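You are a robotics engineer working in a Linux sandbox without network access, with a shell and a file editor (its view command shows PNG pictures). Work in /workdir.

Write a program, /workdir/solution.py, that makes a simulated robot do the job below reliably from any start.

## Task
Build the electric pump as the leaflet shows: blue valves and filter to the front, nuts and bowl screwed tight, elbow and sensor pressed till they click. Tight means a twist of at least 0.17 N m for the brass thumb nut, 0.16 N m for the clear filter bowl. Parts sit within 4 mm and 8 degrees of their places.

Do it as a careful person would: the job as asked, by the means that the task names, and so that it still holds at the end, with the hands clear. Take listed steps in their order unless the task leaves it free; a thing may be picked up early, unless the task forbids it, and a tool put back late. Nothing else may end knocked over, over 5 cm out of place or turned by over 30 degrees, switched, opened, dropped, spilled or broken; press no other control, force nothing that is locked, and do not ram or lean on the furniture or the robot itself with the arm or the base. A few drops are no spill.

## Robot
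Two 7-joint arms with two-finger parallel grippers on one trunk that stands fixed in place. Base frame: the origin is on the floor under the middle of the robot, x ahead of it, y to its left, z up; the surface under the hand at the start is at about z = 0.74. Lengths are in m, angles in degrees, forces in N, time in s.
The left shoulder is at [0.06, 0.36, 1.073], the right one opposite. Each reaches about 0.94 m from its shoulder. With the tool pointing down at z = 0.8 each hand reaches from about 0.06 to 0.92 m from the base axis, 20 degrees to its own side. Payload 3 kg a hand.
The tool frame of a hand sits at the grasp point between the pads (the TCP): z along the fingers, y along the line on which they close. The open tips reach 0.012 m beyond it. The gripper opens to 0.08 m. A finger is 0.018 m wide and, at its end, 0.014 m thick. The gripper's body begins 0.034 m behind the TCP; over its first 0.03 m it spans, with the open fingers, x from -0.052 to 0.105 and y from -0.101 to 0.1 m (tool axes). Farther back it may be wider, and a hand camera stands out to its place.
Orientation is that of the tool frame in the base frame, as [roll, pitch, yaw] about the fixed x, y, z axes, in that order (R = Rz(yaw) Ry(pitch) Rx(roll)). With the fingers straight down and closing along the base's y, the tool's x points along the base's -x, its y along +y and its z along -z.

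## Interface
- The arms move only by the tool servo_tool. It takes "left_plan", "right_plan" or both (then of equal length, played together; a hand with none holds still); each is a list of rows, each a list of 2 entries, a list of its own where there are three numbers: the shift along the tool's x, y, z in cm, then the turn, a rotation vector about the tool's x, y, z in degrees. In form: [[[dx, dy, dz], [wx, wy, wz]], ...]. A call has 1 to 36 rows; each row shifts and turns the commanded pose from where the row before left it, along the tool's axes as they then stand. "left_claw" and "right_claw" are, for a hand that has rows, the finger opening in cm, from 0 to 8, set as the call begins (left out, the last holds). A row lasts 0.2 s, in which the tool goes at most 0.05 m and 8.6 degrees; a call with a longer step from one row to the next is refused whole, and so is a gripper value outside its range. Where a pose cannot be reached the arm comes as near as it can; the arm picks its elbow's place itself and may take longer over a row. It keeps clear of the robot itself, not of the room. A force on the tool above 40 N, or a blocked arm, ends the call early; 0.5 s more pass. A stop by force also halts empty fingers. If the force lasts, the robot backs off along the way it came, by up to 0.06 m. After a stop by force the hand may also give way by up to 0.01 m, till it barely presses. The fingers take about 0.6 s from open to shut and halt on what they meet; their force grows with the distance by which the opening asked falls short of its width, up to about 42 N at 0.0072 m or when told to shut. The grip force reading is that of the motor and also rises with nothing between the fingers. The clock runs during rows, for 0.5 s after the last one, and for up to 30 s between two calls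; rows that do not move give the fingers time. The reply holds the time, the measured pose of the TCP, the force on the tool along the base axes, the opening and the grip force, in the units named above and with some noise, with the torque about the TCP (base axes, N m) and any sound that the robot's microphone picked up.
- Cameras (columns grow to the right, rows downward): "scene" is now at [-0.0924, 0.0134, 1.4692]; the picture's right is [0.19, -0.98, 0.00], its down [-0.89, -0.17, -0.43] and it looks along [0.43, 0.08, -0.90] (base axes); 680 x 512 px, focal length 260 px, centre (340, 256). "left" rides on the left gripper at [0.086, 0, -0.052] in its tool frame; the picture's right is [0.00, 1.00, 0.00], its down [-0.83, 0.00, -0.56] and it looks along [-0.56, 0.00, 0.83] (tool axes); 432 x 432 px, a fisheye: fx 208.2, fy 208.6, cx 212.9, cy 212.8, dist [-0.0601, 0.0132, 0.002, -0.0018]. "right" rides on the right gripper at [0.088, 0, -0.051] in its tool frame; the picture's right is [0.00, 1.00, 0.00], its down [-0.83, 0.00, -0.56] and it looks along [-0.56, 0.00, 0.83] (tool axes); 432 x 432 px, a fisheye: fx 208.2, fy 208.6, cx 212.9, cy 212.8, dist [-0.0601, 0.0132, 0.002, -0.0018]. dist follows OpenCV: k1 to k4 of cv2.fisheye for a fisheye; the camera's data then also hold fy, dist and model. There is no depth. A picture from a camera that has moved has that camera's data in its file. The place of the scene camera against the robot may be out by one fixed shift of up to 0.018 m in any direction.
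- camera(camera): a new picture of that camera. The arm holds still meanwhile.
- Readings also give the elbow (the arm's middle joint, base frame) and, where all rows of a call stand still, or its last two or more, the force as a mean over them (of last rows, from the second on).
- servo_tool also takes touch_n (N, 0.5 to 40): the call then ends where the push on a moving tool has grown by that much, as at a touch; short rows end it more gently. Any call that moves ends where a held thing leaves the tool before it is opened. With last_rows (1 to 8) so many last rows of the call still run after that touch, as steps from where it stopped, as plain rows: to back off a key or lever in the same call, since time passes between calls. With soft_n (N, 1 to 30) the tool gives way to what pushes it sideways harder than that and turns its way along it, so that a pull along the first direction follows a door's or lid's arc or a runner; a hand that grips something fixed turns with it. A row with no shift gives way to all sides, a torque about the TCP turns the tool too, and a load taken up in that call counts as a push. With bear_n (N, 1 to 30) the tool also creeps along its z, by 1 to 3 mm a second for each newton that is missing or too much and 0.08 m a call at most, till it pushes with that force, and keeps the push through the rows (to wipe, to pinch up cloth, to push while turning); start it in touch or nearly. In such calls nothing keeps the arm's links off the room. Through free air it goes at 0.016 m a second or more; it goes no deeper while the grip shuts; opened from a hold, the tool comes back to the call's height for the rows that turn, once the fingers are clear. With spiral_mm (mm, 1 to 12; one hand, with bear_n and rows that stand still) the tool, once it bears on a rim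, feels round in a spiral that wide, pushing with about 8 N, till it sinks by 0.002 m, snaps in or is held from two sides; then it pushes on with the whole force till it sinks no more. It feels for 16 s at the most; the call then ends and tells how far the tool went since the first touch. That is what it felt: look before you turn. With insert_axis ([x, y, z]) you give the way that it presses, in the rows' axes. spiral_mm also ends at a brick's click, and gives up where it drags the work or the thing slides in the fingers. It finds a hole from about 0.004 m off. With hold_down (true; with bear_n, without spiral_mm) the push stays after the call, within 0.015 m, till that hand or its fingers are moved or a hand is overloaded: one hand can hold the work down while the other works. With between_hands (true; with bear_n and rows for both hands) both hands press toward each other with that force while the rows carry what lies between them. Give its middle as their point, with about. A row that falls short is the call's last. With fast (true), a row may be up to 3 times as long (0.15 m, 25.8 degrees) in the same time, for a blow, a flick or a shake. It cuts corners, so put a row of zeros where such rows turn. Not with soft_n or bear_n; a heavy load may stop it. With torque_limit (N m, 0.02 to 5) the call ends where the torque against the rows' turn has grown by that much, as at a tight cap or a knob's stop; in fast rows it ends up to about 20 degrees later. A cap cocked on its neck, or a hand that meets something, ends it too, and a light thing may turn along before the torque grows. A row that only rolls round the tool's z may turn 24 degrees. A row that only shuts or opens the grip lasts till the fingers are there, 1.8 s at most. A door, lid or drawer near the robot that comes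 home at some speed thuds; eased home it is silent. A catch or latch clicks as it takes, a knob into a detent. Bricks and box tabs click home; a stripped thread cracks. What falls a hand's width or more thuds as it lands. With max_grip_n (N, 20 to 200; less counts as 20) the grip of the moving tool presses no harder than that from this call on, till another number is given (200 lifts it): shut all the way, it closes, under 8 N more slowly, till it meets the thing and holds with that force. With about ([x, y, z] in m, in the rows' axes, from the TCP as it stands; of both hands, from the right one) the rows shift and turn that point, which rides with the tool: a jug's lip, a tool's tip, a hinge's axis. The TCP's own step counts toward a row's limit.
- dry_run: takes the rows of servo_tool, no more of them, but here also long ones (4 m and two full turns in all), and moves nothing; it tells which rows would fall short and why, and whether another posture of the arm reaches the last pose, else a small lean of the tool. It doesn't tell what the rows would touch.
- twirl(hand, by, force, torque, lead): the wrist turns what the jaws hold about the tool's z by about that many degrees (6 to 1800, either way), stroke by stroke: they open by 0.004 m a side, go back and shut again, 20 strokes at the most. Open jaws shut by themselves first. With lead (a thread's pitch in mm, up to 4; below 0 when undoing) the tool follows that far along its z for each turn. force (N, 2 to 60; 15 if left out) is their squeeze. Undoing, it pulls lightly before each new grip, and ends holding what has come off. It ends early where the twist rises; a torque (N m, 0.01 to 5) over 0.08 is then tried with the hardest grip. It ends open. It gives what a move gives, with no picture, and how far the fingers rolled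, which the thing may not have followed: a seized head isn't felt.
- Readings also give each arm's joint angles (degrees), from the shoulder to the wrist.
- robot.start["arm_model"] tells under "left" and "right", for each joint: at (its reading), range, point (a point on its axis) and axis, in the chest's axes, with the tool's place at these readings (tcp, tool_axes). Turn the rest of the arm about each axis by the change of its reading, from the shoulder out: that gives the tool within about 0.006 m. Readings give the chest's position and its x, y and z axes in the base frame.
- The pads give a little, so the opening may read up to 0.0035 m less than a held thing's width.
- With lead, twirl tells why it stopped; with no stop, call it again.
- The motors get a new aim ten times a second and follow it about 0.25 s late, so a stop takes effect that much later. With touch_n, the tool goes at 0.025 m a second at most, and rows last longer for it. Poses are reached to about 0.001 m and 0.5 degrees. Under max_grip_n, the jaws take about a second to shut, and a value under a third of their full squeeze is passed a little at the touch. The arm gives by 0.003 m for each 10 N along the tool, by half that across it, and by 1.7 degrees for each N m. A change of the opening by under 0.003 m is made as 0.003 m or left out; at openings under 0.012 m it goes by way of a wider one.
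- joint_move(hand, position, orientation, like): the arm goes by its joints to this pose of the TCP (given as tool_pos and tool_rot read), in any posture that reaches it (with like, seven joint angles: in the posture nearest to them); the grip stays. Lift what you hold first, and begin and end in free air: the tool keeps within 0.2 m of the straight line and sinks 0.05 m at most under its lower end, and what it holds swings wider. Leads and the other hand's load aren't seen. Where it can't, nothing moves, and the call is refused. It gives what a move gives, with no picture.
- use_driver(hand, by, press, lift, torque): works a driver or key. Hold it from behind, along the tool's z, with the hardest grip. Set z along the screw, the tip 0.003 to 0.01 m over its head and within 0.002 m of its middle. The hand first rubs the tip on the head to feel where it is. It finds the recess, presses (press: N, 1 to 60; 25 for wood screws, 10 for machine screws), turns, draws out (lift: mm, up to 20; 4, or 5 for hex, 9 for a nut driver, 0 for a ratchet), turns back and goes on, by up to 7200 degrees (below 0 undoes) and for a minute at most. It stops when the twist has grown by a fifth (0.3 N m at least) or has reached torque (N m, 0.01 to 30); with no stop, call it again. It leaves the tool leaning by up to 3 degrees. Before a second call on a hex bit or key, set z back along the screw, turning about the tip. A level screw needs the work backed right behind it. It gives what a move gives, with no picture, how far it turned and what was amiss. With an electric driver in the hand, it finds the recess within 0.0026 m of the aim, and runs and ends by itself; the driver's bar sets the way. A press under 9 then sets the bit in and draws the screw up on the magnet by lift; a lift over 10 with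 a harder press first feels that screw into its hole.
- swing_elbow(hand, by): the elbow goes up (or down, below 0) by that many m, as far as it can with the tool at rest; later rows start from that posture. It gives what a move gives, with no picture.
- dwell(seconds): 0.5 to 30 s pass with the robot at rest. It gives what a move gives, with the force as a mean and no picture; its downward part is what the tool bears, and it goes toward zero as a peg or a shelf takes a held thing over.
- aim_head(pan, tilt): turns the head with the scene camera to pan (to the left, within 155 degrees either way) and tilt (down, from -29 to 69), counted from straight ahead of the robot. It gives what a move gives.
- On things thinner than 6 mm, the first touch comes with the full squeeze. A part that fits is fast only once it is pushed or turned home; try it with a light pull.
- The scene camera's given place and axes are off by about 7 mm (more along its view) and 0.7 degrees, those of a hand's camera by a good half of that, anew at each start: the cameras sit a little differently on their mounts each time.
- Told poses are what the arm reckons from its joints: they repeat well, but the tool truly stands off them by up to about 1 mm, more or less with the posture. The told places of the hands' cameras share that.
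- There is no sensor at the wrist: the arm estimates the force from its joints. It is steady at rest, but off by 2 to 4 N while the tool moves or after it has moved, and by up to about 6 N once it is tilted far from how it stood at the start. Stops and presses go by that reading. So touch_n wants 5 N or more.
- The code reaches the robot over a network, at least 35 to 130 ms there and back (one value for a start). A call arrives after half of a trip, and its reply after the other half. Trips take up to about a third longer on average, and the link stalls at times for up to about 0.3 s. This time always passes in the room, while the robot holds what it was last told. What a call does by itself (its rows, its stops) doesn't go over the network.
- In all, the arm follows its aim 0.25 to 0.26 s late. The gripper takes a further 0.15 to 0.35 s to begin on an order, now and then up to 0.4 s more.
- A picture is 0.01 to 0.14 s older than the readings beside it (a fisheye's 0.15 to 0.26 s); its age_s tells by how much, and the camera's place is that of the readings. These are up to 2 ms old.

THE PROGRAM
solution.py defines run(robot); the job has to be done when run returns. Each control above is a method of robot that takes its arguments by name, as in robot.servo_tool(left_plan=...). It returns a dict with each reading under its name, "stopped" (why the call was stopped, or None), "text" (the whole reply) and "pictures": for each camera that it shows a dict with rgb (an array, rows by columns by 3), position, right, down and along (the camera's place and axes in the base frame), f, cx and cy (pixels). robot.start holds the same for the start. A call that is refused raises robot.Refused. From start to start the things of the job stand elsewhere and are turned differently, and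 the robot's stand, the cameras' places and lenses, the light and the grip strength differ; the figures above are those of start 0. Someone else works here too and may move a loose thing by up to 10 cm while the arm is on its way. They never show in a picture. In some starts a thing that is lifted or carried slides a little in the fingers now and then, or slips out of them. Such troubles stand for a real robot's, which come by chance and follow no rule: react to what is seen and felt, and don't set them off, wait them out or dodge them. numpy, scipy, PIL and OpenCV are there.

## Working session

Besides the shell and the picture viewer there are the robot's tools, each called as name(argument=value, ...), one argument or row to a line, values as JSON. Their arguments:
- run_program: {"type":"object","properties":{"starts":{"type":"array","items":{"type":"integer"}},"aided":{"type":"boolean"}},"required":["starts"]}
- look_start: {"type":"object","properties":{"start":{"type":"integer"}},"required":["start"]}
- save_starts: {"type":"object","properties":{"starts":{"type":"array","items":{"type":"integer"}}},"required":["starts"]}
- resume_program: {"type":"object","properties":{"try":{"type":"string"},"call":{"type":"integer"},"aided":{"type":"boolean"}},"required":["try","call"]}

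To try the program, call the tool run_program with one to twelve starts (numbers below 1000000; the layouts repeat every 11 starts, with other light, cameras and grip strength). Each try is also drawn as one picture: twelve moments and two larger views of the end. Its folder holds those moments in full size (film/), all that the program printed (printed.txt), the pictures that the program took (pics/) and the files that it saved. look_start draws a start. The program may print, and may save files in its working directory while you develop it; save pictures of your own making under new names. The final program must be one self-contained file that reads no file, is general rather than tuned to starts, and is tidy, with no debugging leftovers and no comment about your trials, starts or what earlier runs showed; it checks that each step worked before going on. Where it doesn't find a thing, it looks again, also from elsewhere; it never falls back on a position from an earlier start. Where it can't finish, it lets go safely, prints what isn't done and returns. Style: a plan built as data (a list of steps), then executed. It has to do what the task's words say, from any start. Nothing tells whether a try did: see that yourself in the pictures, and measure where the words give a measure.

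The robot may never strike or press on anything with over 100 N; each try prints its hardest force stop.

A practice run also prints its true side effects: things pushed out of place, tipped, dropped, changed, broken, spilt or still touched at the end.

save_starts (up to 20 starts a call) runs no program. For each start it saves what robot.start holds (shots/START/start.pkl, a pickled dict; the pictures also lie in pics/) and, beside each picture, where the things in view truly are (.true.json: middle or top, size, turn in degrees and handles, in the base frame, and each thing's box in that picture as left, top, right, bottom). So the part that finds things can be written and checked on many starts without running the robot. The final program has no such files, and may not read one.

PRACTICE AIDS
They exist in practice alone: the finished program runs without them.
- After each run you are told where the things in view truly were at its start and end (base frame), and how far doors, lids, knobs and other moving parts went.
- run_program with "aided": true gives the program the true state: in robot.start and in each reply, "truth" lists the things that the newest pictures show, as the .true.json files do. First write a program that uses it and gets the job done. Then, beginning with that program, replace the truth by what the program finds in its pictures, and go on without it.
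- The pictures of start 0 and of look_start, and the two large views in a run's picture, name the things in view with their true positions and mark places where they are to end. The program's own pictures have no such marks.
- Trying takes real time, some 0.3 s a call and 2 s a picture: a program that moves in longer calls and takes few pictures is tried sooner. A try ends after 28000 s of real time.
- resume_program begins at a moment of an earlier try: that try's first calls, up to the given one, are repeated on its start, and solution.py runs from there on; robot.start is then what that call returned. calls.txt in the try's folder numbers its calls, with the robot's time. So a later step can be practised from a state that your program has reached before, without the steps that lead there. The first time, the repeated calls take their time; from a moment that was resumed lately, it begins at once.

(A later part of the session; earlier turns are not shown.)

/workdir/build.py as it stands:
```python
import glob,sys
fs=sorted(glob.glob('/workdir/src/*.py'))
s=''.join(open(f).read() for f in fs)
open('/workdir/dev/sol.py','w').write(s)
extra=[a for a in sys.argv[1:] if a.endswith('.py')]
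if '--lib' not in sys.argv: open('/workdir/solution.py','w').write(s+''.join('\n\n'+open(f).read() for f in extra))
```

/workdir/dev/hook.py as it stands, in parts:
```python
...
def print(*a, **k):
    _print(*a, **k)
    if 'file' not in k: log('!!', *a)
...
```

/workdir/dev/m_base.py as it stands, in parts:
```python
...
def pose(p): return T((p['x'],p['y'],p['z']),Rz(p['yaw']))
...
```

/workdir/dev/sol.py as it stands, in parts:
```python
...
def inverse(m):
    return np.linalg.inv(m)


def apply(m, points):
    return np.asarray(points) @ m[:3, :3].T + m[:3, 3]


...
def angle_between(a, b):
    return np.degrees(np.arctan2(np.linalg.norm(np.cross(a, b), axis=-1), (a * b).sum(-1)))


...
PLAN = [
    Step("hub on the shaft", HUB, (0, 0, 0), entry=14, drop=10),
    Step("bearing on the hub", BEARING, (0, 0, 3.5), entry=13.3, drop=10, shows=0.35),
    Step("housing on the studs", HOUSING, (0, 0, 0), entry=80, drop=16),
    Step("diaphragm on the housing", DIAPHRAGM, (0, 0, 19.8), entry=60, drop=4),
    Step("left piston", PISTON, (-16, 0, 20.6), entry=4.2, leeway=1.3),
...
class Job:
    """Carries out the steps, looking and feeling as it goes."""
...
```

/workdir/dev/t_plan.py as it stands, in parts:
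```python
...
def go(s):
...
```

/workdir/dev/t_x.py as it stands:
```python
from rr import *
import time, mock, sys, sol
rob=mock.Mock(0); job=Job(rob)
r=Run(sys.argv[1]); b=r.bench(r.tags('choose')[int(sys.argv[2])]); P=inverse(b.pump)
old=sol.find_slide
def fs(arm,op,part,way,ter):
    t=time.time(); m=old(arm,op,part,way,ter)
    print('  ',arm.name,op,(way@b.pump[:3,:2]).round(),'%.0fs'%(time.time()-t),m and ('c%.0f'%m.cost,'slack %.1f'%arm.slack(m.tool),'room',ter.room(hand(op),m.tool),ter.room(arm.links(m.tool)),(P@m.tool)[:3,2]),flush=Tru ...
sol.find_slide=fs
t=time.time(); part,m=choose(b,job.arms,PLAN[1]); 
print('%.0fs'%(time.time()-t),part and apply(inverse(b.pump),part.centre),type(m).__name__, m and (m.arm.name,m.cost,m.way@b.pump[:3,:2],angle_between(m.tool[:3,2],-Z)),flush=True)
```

```bash
cd /workdir/dev; pkill -f t_plan.py; export OMP_NUM_THREADS=1 OPENBLAS_NUM_THREADS=1; V=1 timeout 330 python3 t_plan.py 3 2>&1 | grep -v Gimbal | cut -c1-300; awk '/== bearing/,/== housing/' ../runs/025_start454/log.txt | cut -c1-120;  awk '/== left piston/,/== valve pl/' ../runs/025_start454/log.txt | grep "==\|slide\|take\|!!" | cut -c1-120
```

```text
3 hub on the shaft 7 ['hubR3(0,0)'] 
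3 bearing on the hub 146 ['MAT right [-70.   0.  -0.]', 'SLIDE bearing right [-13. -32.] c13 lean 19', 'beaR12(40,40)'] 
3 housing on the studs 11 ['beaR12(40,40)', 'cpu146', 'houL8(10,10)'] 
3 diaphragm on the housing 6 ['houL8(10,10)', 'cpu11', 'diaR5(10,10)'] 
3 left piston 5 ['cpu11', 'diaR5(10,10)', 'pisR6(10,10)'] 
52 121s == bearing on the hub cpu 56
52 121s pull mat right [-70.  -0.  -0.]
55 163s     servo  z 760.6 w 0.0 [ 0.5 -0.3  2.2] TOUCH  
56 171s     servo {'bear_n': 12} z 760.7 w 0.0 [ 6.3  0.2 12.3]   
61 180s   mat [ -0.9 -67.7] 0.1
61 180s slide bearing [356. 209.] right c12 [ -7.3 -34.2] 21
65 216s   saw bearing 0.60 moved 0 e[ 0.  -0.6  1.3] tilt 0/0
69 230s     servo {'bear_n': 5} z 766.8 w 79.7 [ 4.6 -0.8  5.8]   
70 232s take bearing [349. 174.] right c12 40 40 (0, 0, 3.5)
74 248s   saw bearing 0.71 moved 1 e[1.5 1.9 1.3] tilt 0/0
74 248s   LOST piston 0.94 moved 0 e[-51.9 -26.1   1.2] tilt 0/0
74 248s   FOUND piston [279. 220.] 0.89 e[0.9 2.5 1.2] tilt 0/0
81 263s   held w33.7 before e[-0.5  0.9  0.5] tilt 0/0 after e[-0.5  0.9  0.5] tilt 0/0
84 269s     servo  z 865.1 w 33.7 [2.1 1.  0.8] TOUCH  
84 269s   in 0.8
89 274s   inspect 0.68 [0.4 1.5 0. ] -91 e[-0.1  1.6  0.8] tilt 0/0
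89 274s == housing on the studs cpu 175
128 362s == left piston cpu 192
128 362s take piston [279. 220.] right c21 30 30 to [ 196. -104.]
145 404s take piston [ 196. -104.] left c5 0 0 (-16, 0, 20.6)
166 451s == right piston cpu 204
166 451s slide piston [ 37. 109.] right c9 [  9.4 -12.9] 19
176 509s slide piston [46. 95.] right c10 [ 11.8 -16.2] 31
185 565s take piston [58. 82.] right c12 30 30 (16, 0, 20.6)
207 616s == valve plate, blue rings to the front cpu 386
```

```bash
cd /workdir/dev; export OMP_NUM_THREADS=1 OPENBLAS_NUM_THREADS=1; sed -i 's/choose(b,job.arms,PLAN\[1\])/choose(b,job.arms,PLAN[int(sys.argv[3]) if sys.argv[3:] else 1])/' t_x.py; ls ../runs/025_start454/*choose* | xargs -n1 basename | tr '\n' ' '; (timeout 300 python3 t_x.py 025_start454 9 5 > /tmp/x1.txt 2>&1 &) ; timeout 300 python3 t_x.py 025_start454 8 5 > /tmp/x2.txt 2>&1; sleep 10; cat /tmp/x2.txt; echo; cat /tmp/x1.txt
```

```text
s0032_choose.pk s0052_choose.pk s0061_choose.pk s0070_choose.pk s0089_choose.pk s0109_choose.pk s0128_choose.pk s0145_choose.pk s0166_choose.pk s0176_choose.pk s0185_choose.pk s0207_choose.pk s0226_choose.pk s0246_choose.pk s0265_choose.pk s0284_choose.pk s0304_choose.pk s0324_choose.pk s0344_choose.pk s0365_choose.pk s0385_choose.pk s0403_choose.pk s0436_choose.pk    left 0 [ 11. -11.] 10s ('c13', 'slack 4.7', 'room', 5, 5, array([ 0.07, -0.02, -1.  ]))
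   left 0 [ 25. -25.] 6s ('c25', 'slack 0.3', 'room', 3, 3, array([ 0.09, -0.02, -1.  ]))
   left 80 [ 11. -11.] 9s ('c9', 'slack 5.2', 'room', 14, 8, array([ 0.22, -0.04, -0.98]))
   left 80 [ 25. -25.] 11s ('c15', 'slack 4.1', 'room', 14, 5, array([ 0.29, -0.07, -0.96]))
   right 0 [ 11. -11.] 7s ('c24', 'slack 2.3', 'room', 8, 8, array([-0.59,  0.16, -0.79]))
   right 0 [ 25. -25.] 13s ('c25', 'slack 6.2', 'room', 5, 8, array([-0.58,  0.2 , -0.79]))
   right 80 [ 11. -11.] 7s ('c10', 'slack 4.3', 'room', 14, 8, array([-0.  ,  0.33, -0.95]))
   right 80 [ 25. -25.] 13s ('c15', 'slack 5.6', 'room', 14, 8, array([-0.01,  0.3 , -0.95]))
117s [ 37.14 108.6  -93.7 ] Slide ('left', np.float64(9.24501193515946), array([ 11.31, -11.31]), np.float64(12.790904913249534))

   left 0 [18. -8.] 8s ('c10', 'slack 2.5', 'room', 8, 8, array([ 0.1 , -0.07, -0.99]))
   left 80 [18. -8.] 7s ('c9', 'slack 5.0', 'room', 8, 8, array([ 0.16, -0.07, -0.98]))
   right 0 [18. -8.] 11s ('c17', 'slack 5.5', 'room', 8, 8, array([-0.51,  0.13, -0.85]))
   right 80 [18. -8.] 8s ('c9', 'slack 5.3', 'room', 8, 8, array([ 0.03,  0.22, -0.97]))
56s [ 45.65  95.33 -93.7 ] Slide ('right', np.float64(8.984853712620327), array([18.48, -7.65]), np.float64(13.046647412470199))
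```

```bash
cd /workdir/dev; export OMP_NUM_THREADS=1 OPENBLAS_NUM_THREADS=1; cat > t_p3.py <<'E'
import t_plan, sol, sys, time
from t_plan import *
oc=sol.choose
def ch(b,arms,step):
    t=time.time(); part,m=oc(b,arms,step)
    print(step.name,'%.0fs'%(time.time()-t),part and (part.kind.name,apply(inverse(b.pump),part.centre).round(),round(angle_between(part.pose[:3,2],Z))),type(m).__name__,m and (m.arm.name,round(m.cost),getattr(m,'way',X)@b.pump[:3,:2]),file=sys.stderr,flush=True); return part,m
sol.choose=ch
ns=Job.note_setback
def n(self): print('  setback',sys.exc_info()[1],file=sys.stderr,flush=True); ns(self)
Job.note_setback=n
t_plan.PLAN=[PLAN[4],PLAN[5]]
go(308+3)
E
timeout 420 python3 t_p3.py 2>&1 | grep -v Gimbal | cut -c1-200
```

```text
left piston 5s ('piston', array([310., 170., -94.]), 0) Transfer ('right', 5, array([0., 1.]))
right piston 115s ('piston', array([ 37., 109., -94.]), 0) Slide ('left', 11, array([ 11.31, -11.31]))
right piston 59s ('piston', array([ 48.,  97., -94.]), 0) Slide ('right', 11, array([ 14.14, -14.14]))
right piston 1s ('piston', array([ 62.,  83., -94.]), 0) Transfer ('right', 11, array([0., 1.]))
3 cpu 182 t 147.8 pisR5(10,10) SLIDE piston left [ 11. -11.] c11 lean 12 SLIDE piston right [ 14. -14.] c11 lean 9 pisR11(30,30) cpu176
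```

```bash
cd /workdir/dev; export OMP_NUM_THREADS=1 OPENBLAS_NUM_THREADS=1; sed -i 's/^t_plan.PLAN=.*/t_plan.PLAN=PLAN[:6]/' t_p3.py; timeout 560 python3 t_p3.py 2>&1 | grep -v Gimbal | cut -c1-200
```

```text
hub on the shaft 6s ('hub', array([438., -39., -93.]), 0) Transfer ('right', 3, array([0., 1.]))
bearing on the hub 80s None Slide ('right', 0, array([ -0.14, -70.  ]))
bearing on the hub 61s ('bearing', array([357., 207., -96.]), 0) Slide ('right', 13, array([-13.39, -32.34]))
bearing on the hub 9s ('bearing', array([344., 175., -96.]), 0) Transfer ('right', 12, array([0., 1.]))
housing on the studs 13s ('housing', array([-146.,  -84.,  -91.]), 0) Transfer ('left', 8, array([0., 1.]))
diaphragm on the housing 5s ('diaphragm', array([190.,  45., -83.]), 0) Transfer ('right', 5, array([0., 1.]))
left piston 2s ('piston', array([310., 170., -94.]), 0) Transfer ('right', 6, array([0., 1.]))
right piston 104s ('piston', array([ 37., 109., -94.]), 0) Slide ('left', 10, array([ 11.31, -11.31]))
right piston 56s ('piston', array([ 48.,  97., -94.]), 0) Slide ('right', 11, array([ 14.14, -14.14]))
right piston 1s ('piston', array([ 62.,  83., -94.]), 0) Transfer ('right', 11, array([0., 1.]))
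3 cpu 344 t 357.8 hubR3(0,0) MAT right [-70.   0.  -0.] SLIDE bearing right [-13. -32.] c13 lean 19 beaR12(40,40) cpu150 houL8(10,10) cpu15 diaR5(10,10) pisR6(10,10) SLIDE piston left [ 11. -11.] c10 
```

```bash
cd /workdir; grep -H '!!' runs/025_start*/log.txt | grep -v "start453\|start451\|is built" | sed 's/runs.025_start//; s/.log.txt//' | cut -c1-130; grep -H "inspect" runs/025_start*/log.txt | sed 's/runs.025_start//; s/.log.txt//' | awk '{ if ($4+0 < 0.5) print }' | cut -c1-120 | head -40
```

```text
452:275 633s !! pump head, filter socket to the front: the pump head is no longer there
456:348 892s !! left thumb nut: the thumb nut slipped out of the fingers
456:364 930s !! left thumb nut: the fingers missed the thumb nut
456:369 945s !! left thumb nut: the thumb nut is no longer there
457:63 156s !! bearing on the hub: the bearing has turned in the fingers
457:205 554s !! left red valve: the red valve lies otherwise than it seemed
457:343 881s !! left thumb nut: the thumb nut slipped out of the fingers
457:367 1093s !! right thumb nut: the thumb nut lies otherwise than it seemed
458:136 322s !! right piston: the piston lies otherwise than it seemed
459:141 339s !! right piston: the fingers missed the piston
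459:146 352s !! right piston: the piston is no longer there
460:191 520s !! valve plate, blue rings to the front: the hand did not arrive: the arm fell short
460:389 1134s !! right thumb nut: the thumb nut lies otherwise than it seemed
461:43 107s !! hub on the shaft: the hub is no longer there
461:80 205s !! bearing on the hub: the bearing is no longer there
461:90 248s !! bearing on the hub: the bearing is no longer there
461:108 312s !! bearing on the hub: the bearing is no longer there
461:199 526s !! left piston: the fingers met something on their way to the piston
461:208 550s !! left piston: the fingers met something on their way to the piston
461:217 571s !! left piston: the fingers met something on their way to the piston
461:357 896s !! right blue valve: the blue valve slipped out of the fingers
461:370 968s !! right blue valve: the blue valve is no longer there
470:114 271s !! left piston: the piston is no longer there
470:190 444s !! left red valve: the red valve lies otherwise than it seemed
452:354 1123s   inspect 0.44 [0.2 0.4 1.3] -92 e[1.  0.4 1.3] tilt 3/0
452:410 1315s   inspect 0.49 [-1.6 -1.7  0. ] -92 e[-1.8 -1.2 -1.2] tilt 0/0 yaw -2
454:436 1503s   inspect 0.47 [ 0.9 -0.5  0. ] -91 e[-0.6 -0.9  0.6] tilt 0/0 yaw -1
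456:467 1579s   inspect 0.49 [-0.7  1.3  0. ] -97 e[ 1.2  1.9 -0.7] tilt 0/0 yaw 1
456:490 1617s   inspect 0.48 [0.2 0.6 0. ] -91 e[0.1 1.2 0.3] tilt 0/0 yaw 0
457:407 1343s   inspect 0.39 [ 1.6 -1.5  0. ] -91 e[ 1.4 -1.4 -0. ] tilt 0/0
458:344 1145s   inspect 0.34 [-0.5  0.9  0. ] -86 e[-0.7 -1.  -0.1] tilt 0/0
459:279 645s   inspect 0.45 [-1.8  0.9  0. ] -90 e[-0.3 -1.1  0.1] tilt 0/0
459:432 1304s   inspect 0.37 [-1.4 -1.4  0. ] -91 e[ 0.1 -0.5 -0. ] tilt 0/0
460:466 1534s   inspect 0.41 [-0.1 -1.5  0. ] -92 e[ 0.3 -0.3 -1.6] tilt 0/0 yaw 0
460:478 1554s   inspect 0.38 [-0.4 -0.6  0. ] -92 e[ 0.   0.7 -0.6] tilt 0/0 yaw 0
461:492 1775s   inspect 0.30 [-0.4  0.2  1.4] -91 e[-0.1 -0.2  0.8] tilt 4/0
470:388 1199s   inspect 0.46 [-0.3 -1.1  0. ] -93 e[-0.3 -0.5 -0.2] tilt 0/0
```

```bash
cd /workdir; sed -n '/== hub/,/== housing/p' runs/025_start461/log.txt | cut -c1-130 | head -40;  sed -n '/== left piston/,/== right piston/p' runs/025_start461/log.txt | cut -c1-150; sed -n '/== valve plate/,/== left red/p' runs/025_start460/log.txt | cut -c1-150; sed -n '/== left thumb/,/== right thumb/p' runs/025_start456/log.txt | cut -c1-150
```

```text
32 56s == hub on the shaft cpu 56
32 56s take hub [ 387. -178.] left c2 0 0 (0, 0, 0)
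37 97s   LOST hub 0.85 moved 0 e[-23.5  46.3  -0.2] tilt 0/0
43 107s   FOUND hub [ 434. -155.] 0.82 e[-0.1 -0.6 -0.2] tilt 0/0
43 107s !! hub on the shaft: the hub is no longer there
43 107s take hub [ 434. -155.] left c2 0 0 (0, 0, 0)
47 117s   saw hub 0.81 moved 1 e[ 0.4 -0.8 -0.2] tilt 0/0
54 134s   held w19.8 before e[ 0.9 -0.8 -0.6] tilt 0/1 after e[ 0.9 -0.8 -0.6] tilt 0/1
57 140s     servo  z 859.0 w 19.8 [-1.2  0.4  0.8] TOUCH  
57 140s   in -0.3
62 146s   inspect 0.78 [ 0.3 -0.5  0. ] -89 e[ 0.6 -0.8 -0.2] tilt 0/0
62 146s == bearing on the hub cpu 71
62 146s SEARCH bearing
70 159s   FOUND bearing [-314. -163.] 0.41 e[-200.   463.7    4. ] tilt 90/0
70 159s take bearing [-314. -163.] left c21 20 20 to [213.  -5.]
74 196s   LOST bearing 0.41 moved 0 e[-200.   463.7    4. ] tilt 90/0
80 205s   FOUND bearing [-286. -158.] 0.49 e[-195.1  435.6    2. ] tilt 84/0
80 205s !! bearing on the hub: the bearing is no longer there
80 205s take bearing [-286. -158.] left c22 24 30 to [213.  -5.]
84 239s   LOST bearing 0.49 moved 0 e[-195.1  435.6    2. ] tilt 84/0
90 248s !! bearing on the hub: the bearing is no longer there
90 248s SEARCH bearing
98 260s   FOUND bearing [-300. -159.] 0.44 e[-196.   449.7    4. ] tilt 90/0
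98 260s take bearing [-300. -159.] left c20 20 20 to [208.  -3.]
102 299s   LOST bearing 0.44 moved 0 e[-196.   449.7    4. ] tilt 90/0
108 312s !! bearing on the hub: the bearing is no longer there
108 312s SEARCH bearing
127 344s   FOUND bearing [150.  37.] 0.65 e[ 0.1 -0.2 -0.1] tilt 0/0
127 344s take bearing [150.  37.] right c5 0 0 (0, 0, 3.5)
131 363s   saw bearing 0.58 moved 2 e[-0.6  1.3 -0.1] tilt 0/0
138 381s   held w33.2 before e[-1.  -1.3 -0.5] tilt 0/0 after e[-1.  -1.3 -0.5] tilt 0/0
141 385s     servo  z 870.8 w 33.2 [ 0.4  0.5 -1.4] TOUCH  
142 392s     servo {'bear_n': 10, 'spiral_mm': 4} z 859.0 w 33.2 [1.9 2.5 0.1] it sank and bears again, or is held from two sides 
142 392s   in 0.3
147 399s   inspect 0.55 [-1.6 -2.1  0. ] -88 e[-1.3 -1.5 -0.6] tilt 0/0
147 399s == housing on the studs cpu 210
190 505s == left piston cpu 226
190 505s take piston [ 38. 131.] right c5 0 0 (-16, 0, 20.6)
194 516s   saw piston 0.88 moved 1 e[ 0.5  0.4 -0.2] tilt 0/0
198 524s     servo  z 763.1 w 42.1 [ 1.8 -0.4 -0.8] the arm was blocked (forearm on something outside)  
199 526s !! left piston: the fingers met something on their way to the piston
199 526s take piston [ 36. 131.] right c5 0 0 (-16, 0, 20.6)
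203 540s   saw piston 0.83 moved 2 e[-1.3  1.  -0.2] tilt 0/0
206 546s     servo  z 765.5 w 42.1 [-0.2  1.1  1.2] the arm was blocked (forearm on something outside)  
208 550s !! left piston: the fingers met something on their way to the piston
208 550s take piston [ 36. 129.] right c5 0 0 (-16, 0, 20.6)
212 561s   saw piston 0.86 moved 2 e[-2.  -0.4 -0.2] tilt 0/0
217 571s !! left piston: the fingers met something on their way to the piston
217 571s take piston [ 37. 129.] right c5 0 0 (-16, 0, 20.6)
222 588s   saw piston 0.91 moved 2 e[-0.2 -1.8 -0.2] tilt 0/0
229 605s   held w22.0 before e[-0.2  0.5 -0.6] tilt 0/1 after e[-0.2  0.5 -0.6] tilt 0/1
232 610s     servo  z 879.5 w 22.0 [0.9 1.  0.8] TOUCH  
232 610s   in 0.1
237 616s   inspect 0.98 [-0.   0.3  0. ] -90 e[-0.7  1.  -0.6] tilt 0/0
237 616s == right piston cpu 251
183 450s == valve plate, blue rings to the front cpu 138
183 450s slide valve plate [ 22. 135.] left c12 [-20.6 -28.3] 24
185 493s     JOINTS left [ 164.  -69. -121.   73.  -37.   54. -161.]
187 496s     JOINTS left [ 164.  -93.  -92.   56.  -71.   73. -159.]
187 496s     servo  z 865.6 w 80.0 [ 1.4  0.7 -0.6]    REACH row 6 (row 6: joint 1 at its end (1 is at the shoulder); short by 0.02
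188 500s     JOINTS left [ 164.  -85.  -92.   56.  -65.   77. -158.]
188 500s     servo  z 947.0 w 80.0 [ 1.1 -1.5 -3. ]    REACH row 10 (row 10: joint 1 at its end (1 is at the shoulder); short by 0.
191 520s     JOINTS left [  0. -40.  -0. 109.  -0. 111.   0.]
191 520s     joint  z 1378.6 w 80.0 [-0.6  0.3 -3.4]   
191 520s !! valve plate, blue rings to the front: the hand did not arrive: the arm fell short
191 520s slide valve plate [ 22. 135.] left c13 [-20.6 -28.3] 25
195 560s   saw valve plate 0.89 moved 1 e[ 0.6  1.1 -0.4] tilt 0/0 yaw 0
198 568s     servo  z 792.4 w 79.8 [ 0.5  0.6 -0.4] TOUCH  
199 576s     servo {'bear_n': 5} z 792.3 w 79.6 [ 3.1 -0.4  5. ]   
200 578s take valve plate [  1. 106.] left c9 10 10 (0, 0, 25)
202 582s   saw valve plate 0.79 moved 2 e[1.6 0.4 1.2] tilt 0/0 yaw 0
209 599s   held w55.4 before e[0.2 2.  1.1] tilt 0/0 yaw -0 after e[0.2 2.  1.1] tilt 0/0 yaw -0
212 609s     servo  z 891.4 w 55.4 [-0.3 -0.5 -0.6] TOUCH  
212 609s   in 1.4
217 614s   inspect 0.77 [1.  1.1 1.6] -90 e[0.4 0.7 1.2] tilt 0/0 yaw 0
217 614s == left red valve cpu 293
330 854s == left thumb nut cpu 250
330 854s take thumb nut [306. -38.] right c11 0 0 to [  64. -116.]
335 870s   saw thumb nut 0.96 moved 2 e[1.3 1.2 0.9] tilt 0/0
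341 882s     servo  z 825.2 w 0.0 [ 1.8  0.6 -1.1] the held thing left the tool  
348 892s   FOUND thumb nut [206. -70.] 0.95 e[-0.3 -0.7  0.9] tilt 0/0
348 892s !! left thumb nut: the thumb nut slipped out of the fingers
348 892s take thumb nut [206. -70.] left c5 0 0 (-42, 0, 69.5)
350 904s     JOINTS left [-117.  -78.  122.   46.   58.   77.   24.]
352 906s     JOINTS left [-102.  -70.  120.   78.   61.   67.   13.]
353 906s   saw thumb nut 0.84 moved 3 e[ 0.7  1.3 -1.3] tilt 0/0
354 908s     JOINTS left [-102.  -69.  121.   78.   62.   67.   12.]
355 910s     JOINTS left [-103.  -73.  123.   77.   63.   64.   12.]
356 913s     JOINTS left [-104.  -75.  124.   75.   64.   64.   12.]
357 914s     SHUT 0.0 25
357 914s     JOINTS left [-104.  -75.  124.   75.   64.   64.   12.]
358 916s     JOINTS left [-104.  -75.  124.   75.   64.   64.   12.]
359 918s     JOINTS left [-102.  -70.  120.   78.   62.   67.   12.]
361 928s     JOINTS left [-109.  -62.  114.   52.   54.   90.   25.]
363 930s     JOINTS left [-113.  -64.  111.   51.   57.   91.   50.]
364 930s   mat [ -0.9 -21. ] 0.2
364 930s !! left thumb nut: the fingers missed the thumb nut
364 930s take thumb nut [205. -70.] left c5 0 0 (-42, 0, 69.5)
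366 943s     JOINTS left [-94. -68. 113.  93.  68.  68.  53.]
368 945s     JOINTS left [-100.  -73.  115.   78.   68.   70.   61.]
369 945s   LOST thumb nut 0.84 moved 0 e[-30.6  49.6  -1.3] tilt 0/0
369 945s   FOUND thumb nut [254. -40.] 0.94 e[-0.   0.1  0.9] tilt 0/0
369 945s !! left thumb nut: the thumb nut is no longer there
369 945s take thumb nut [254. -40.] left c5 0 0 (-42, 0, 69.5)
370 951s     JOINTS left [-108.  -74.  116.   69.   64.   73.   42.]
372 952s     JOINTS left [-111.  -79.  118.   54.   64.   75.   52.]
373 952s   saw thumb nut 0.94 moved 0 e[-0.4 -0.1  0.9] tilt 0/0
374 954s     JOINTS left [-111.  -79.  118.   55.   64.   75.   51.]
375 956s     JOINTS left [-112.  -82.  119.   53.   66.   72.   52.]
376 959s     JOINTS left [-114.  -84.  120.   50.   66.   72.   52.]
377 961s     JOINTS left [-113.  -84.  120.   50.   66.   72.   52.]
378 962s     JOINTS left [-112.  -82.  118.   52.   65.   73.   52.]
381 972s   held w23.7 before e[0.7 0.9 0.3] tilt 0/0 after e[0.7 0.9 0.3] tilt 0/0
384 977s     servo  z 930.8 w 23.7 [0.3 2.2 1.7] TOUCH  
385 982s     servo {'bear_n': 10, 'spiral_mm': 4} z 930.6 w 23.7 [-0.2  1.5  2.6] it sank and bears again, or is held from two sides  
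385 982s   in -0.5
386 1047s     twirl {'by': 1800} z 926.6 w 37.8 [0.8 0.6 1.5]   1050.0
387 1112s     twirl {'by': 1800} z 924.5 w 57.6 [ 0.3  0.1 -0.1]   741.0
388 1167s     twirl {'by': 1800} z 923.9 w 37.8 [0.9 0.5 0.6] the twist at the wrist rose to the torque asked for  389.0
390 1170s == right thumb nut cpu 269
```

```bash
cd /workdir; pkill -f t_p; python3 build.py dev/hook.py; grep -c "dev stop" solution.py
```

```text
0
```

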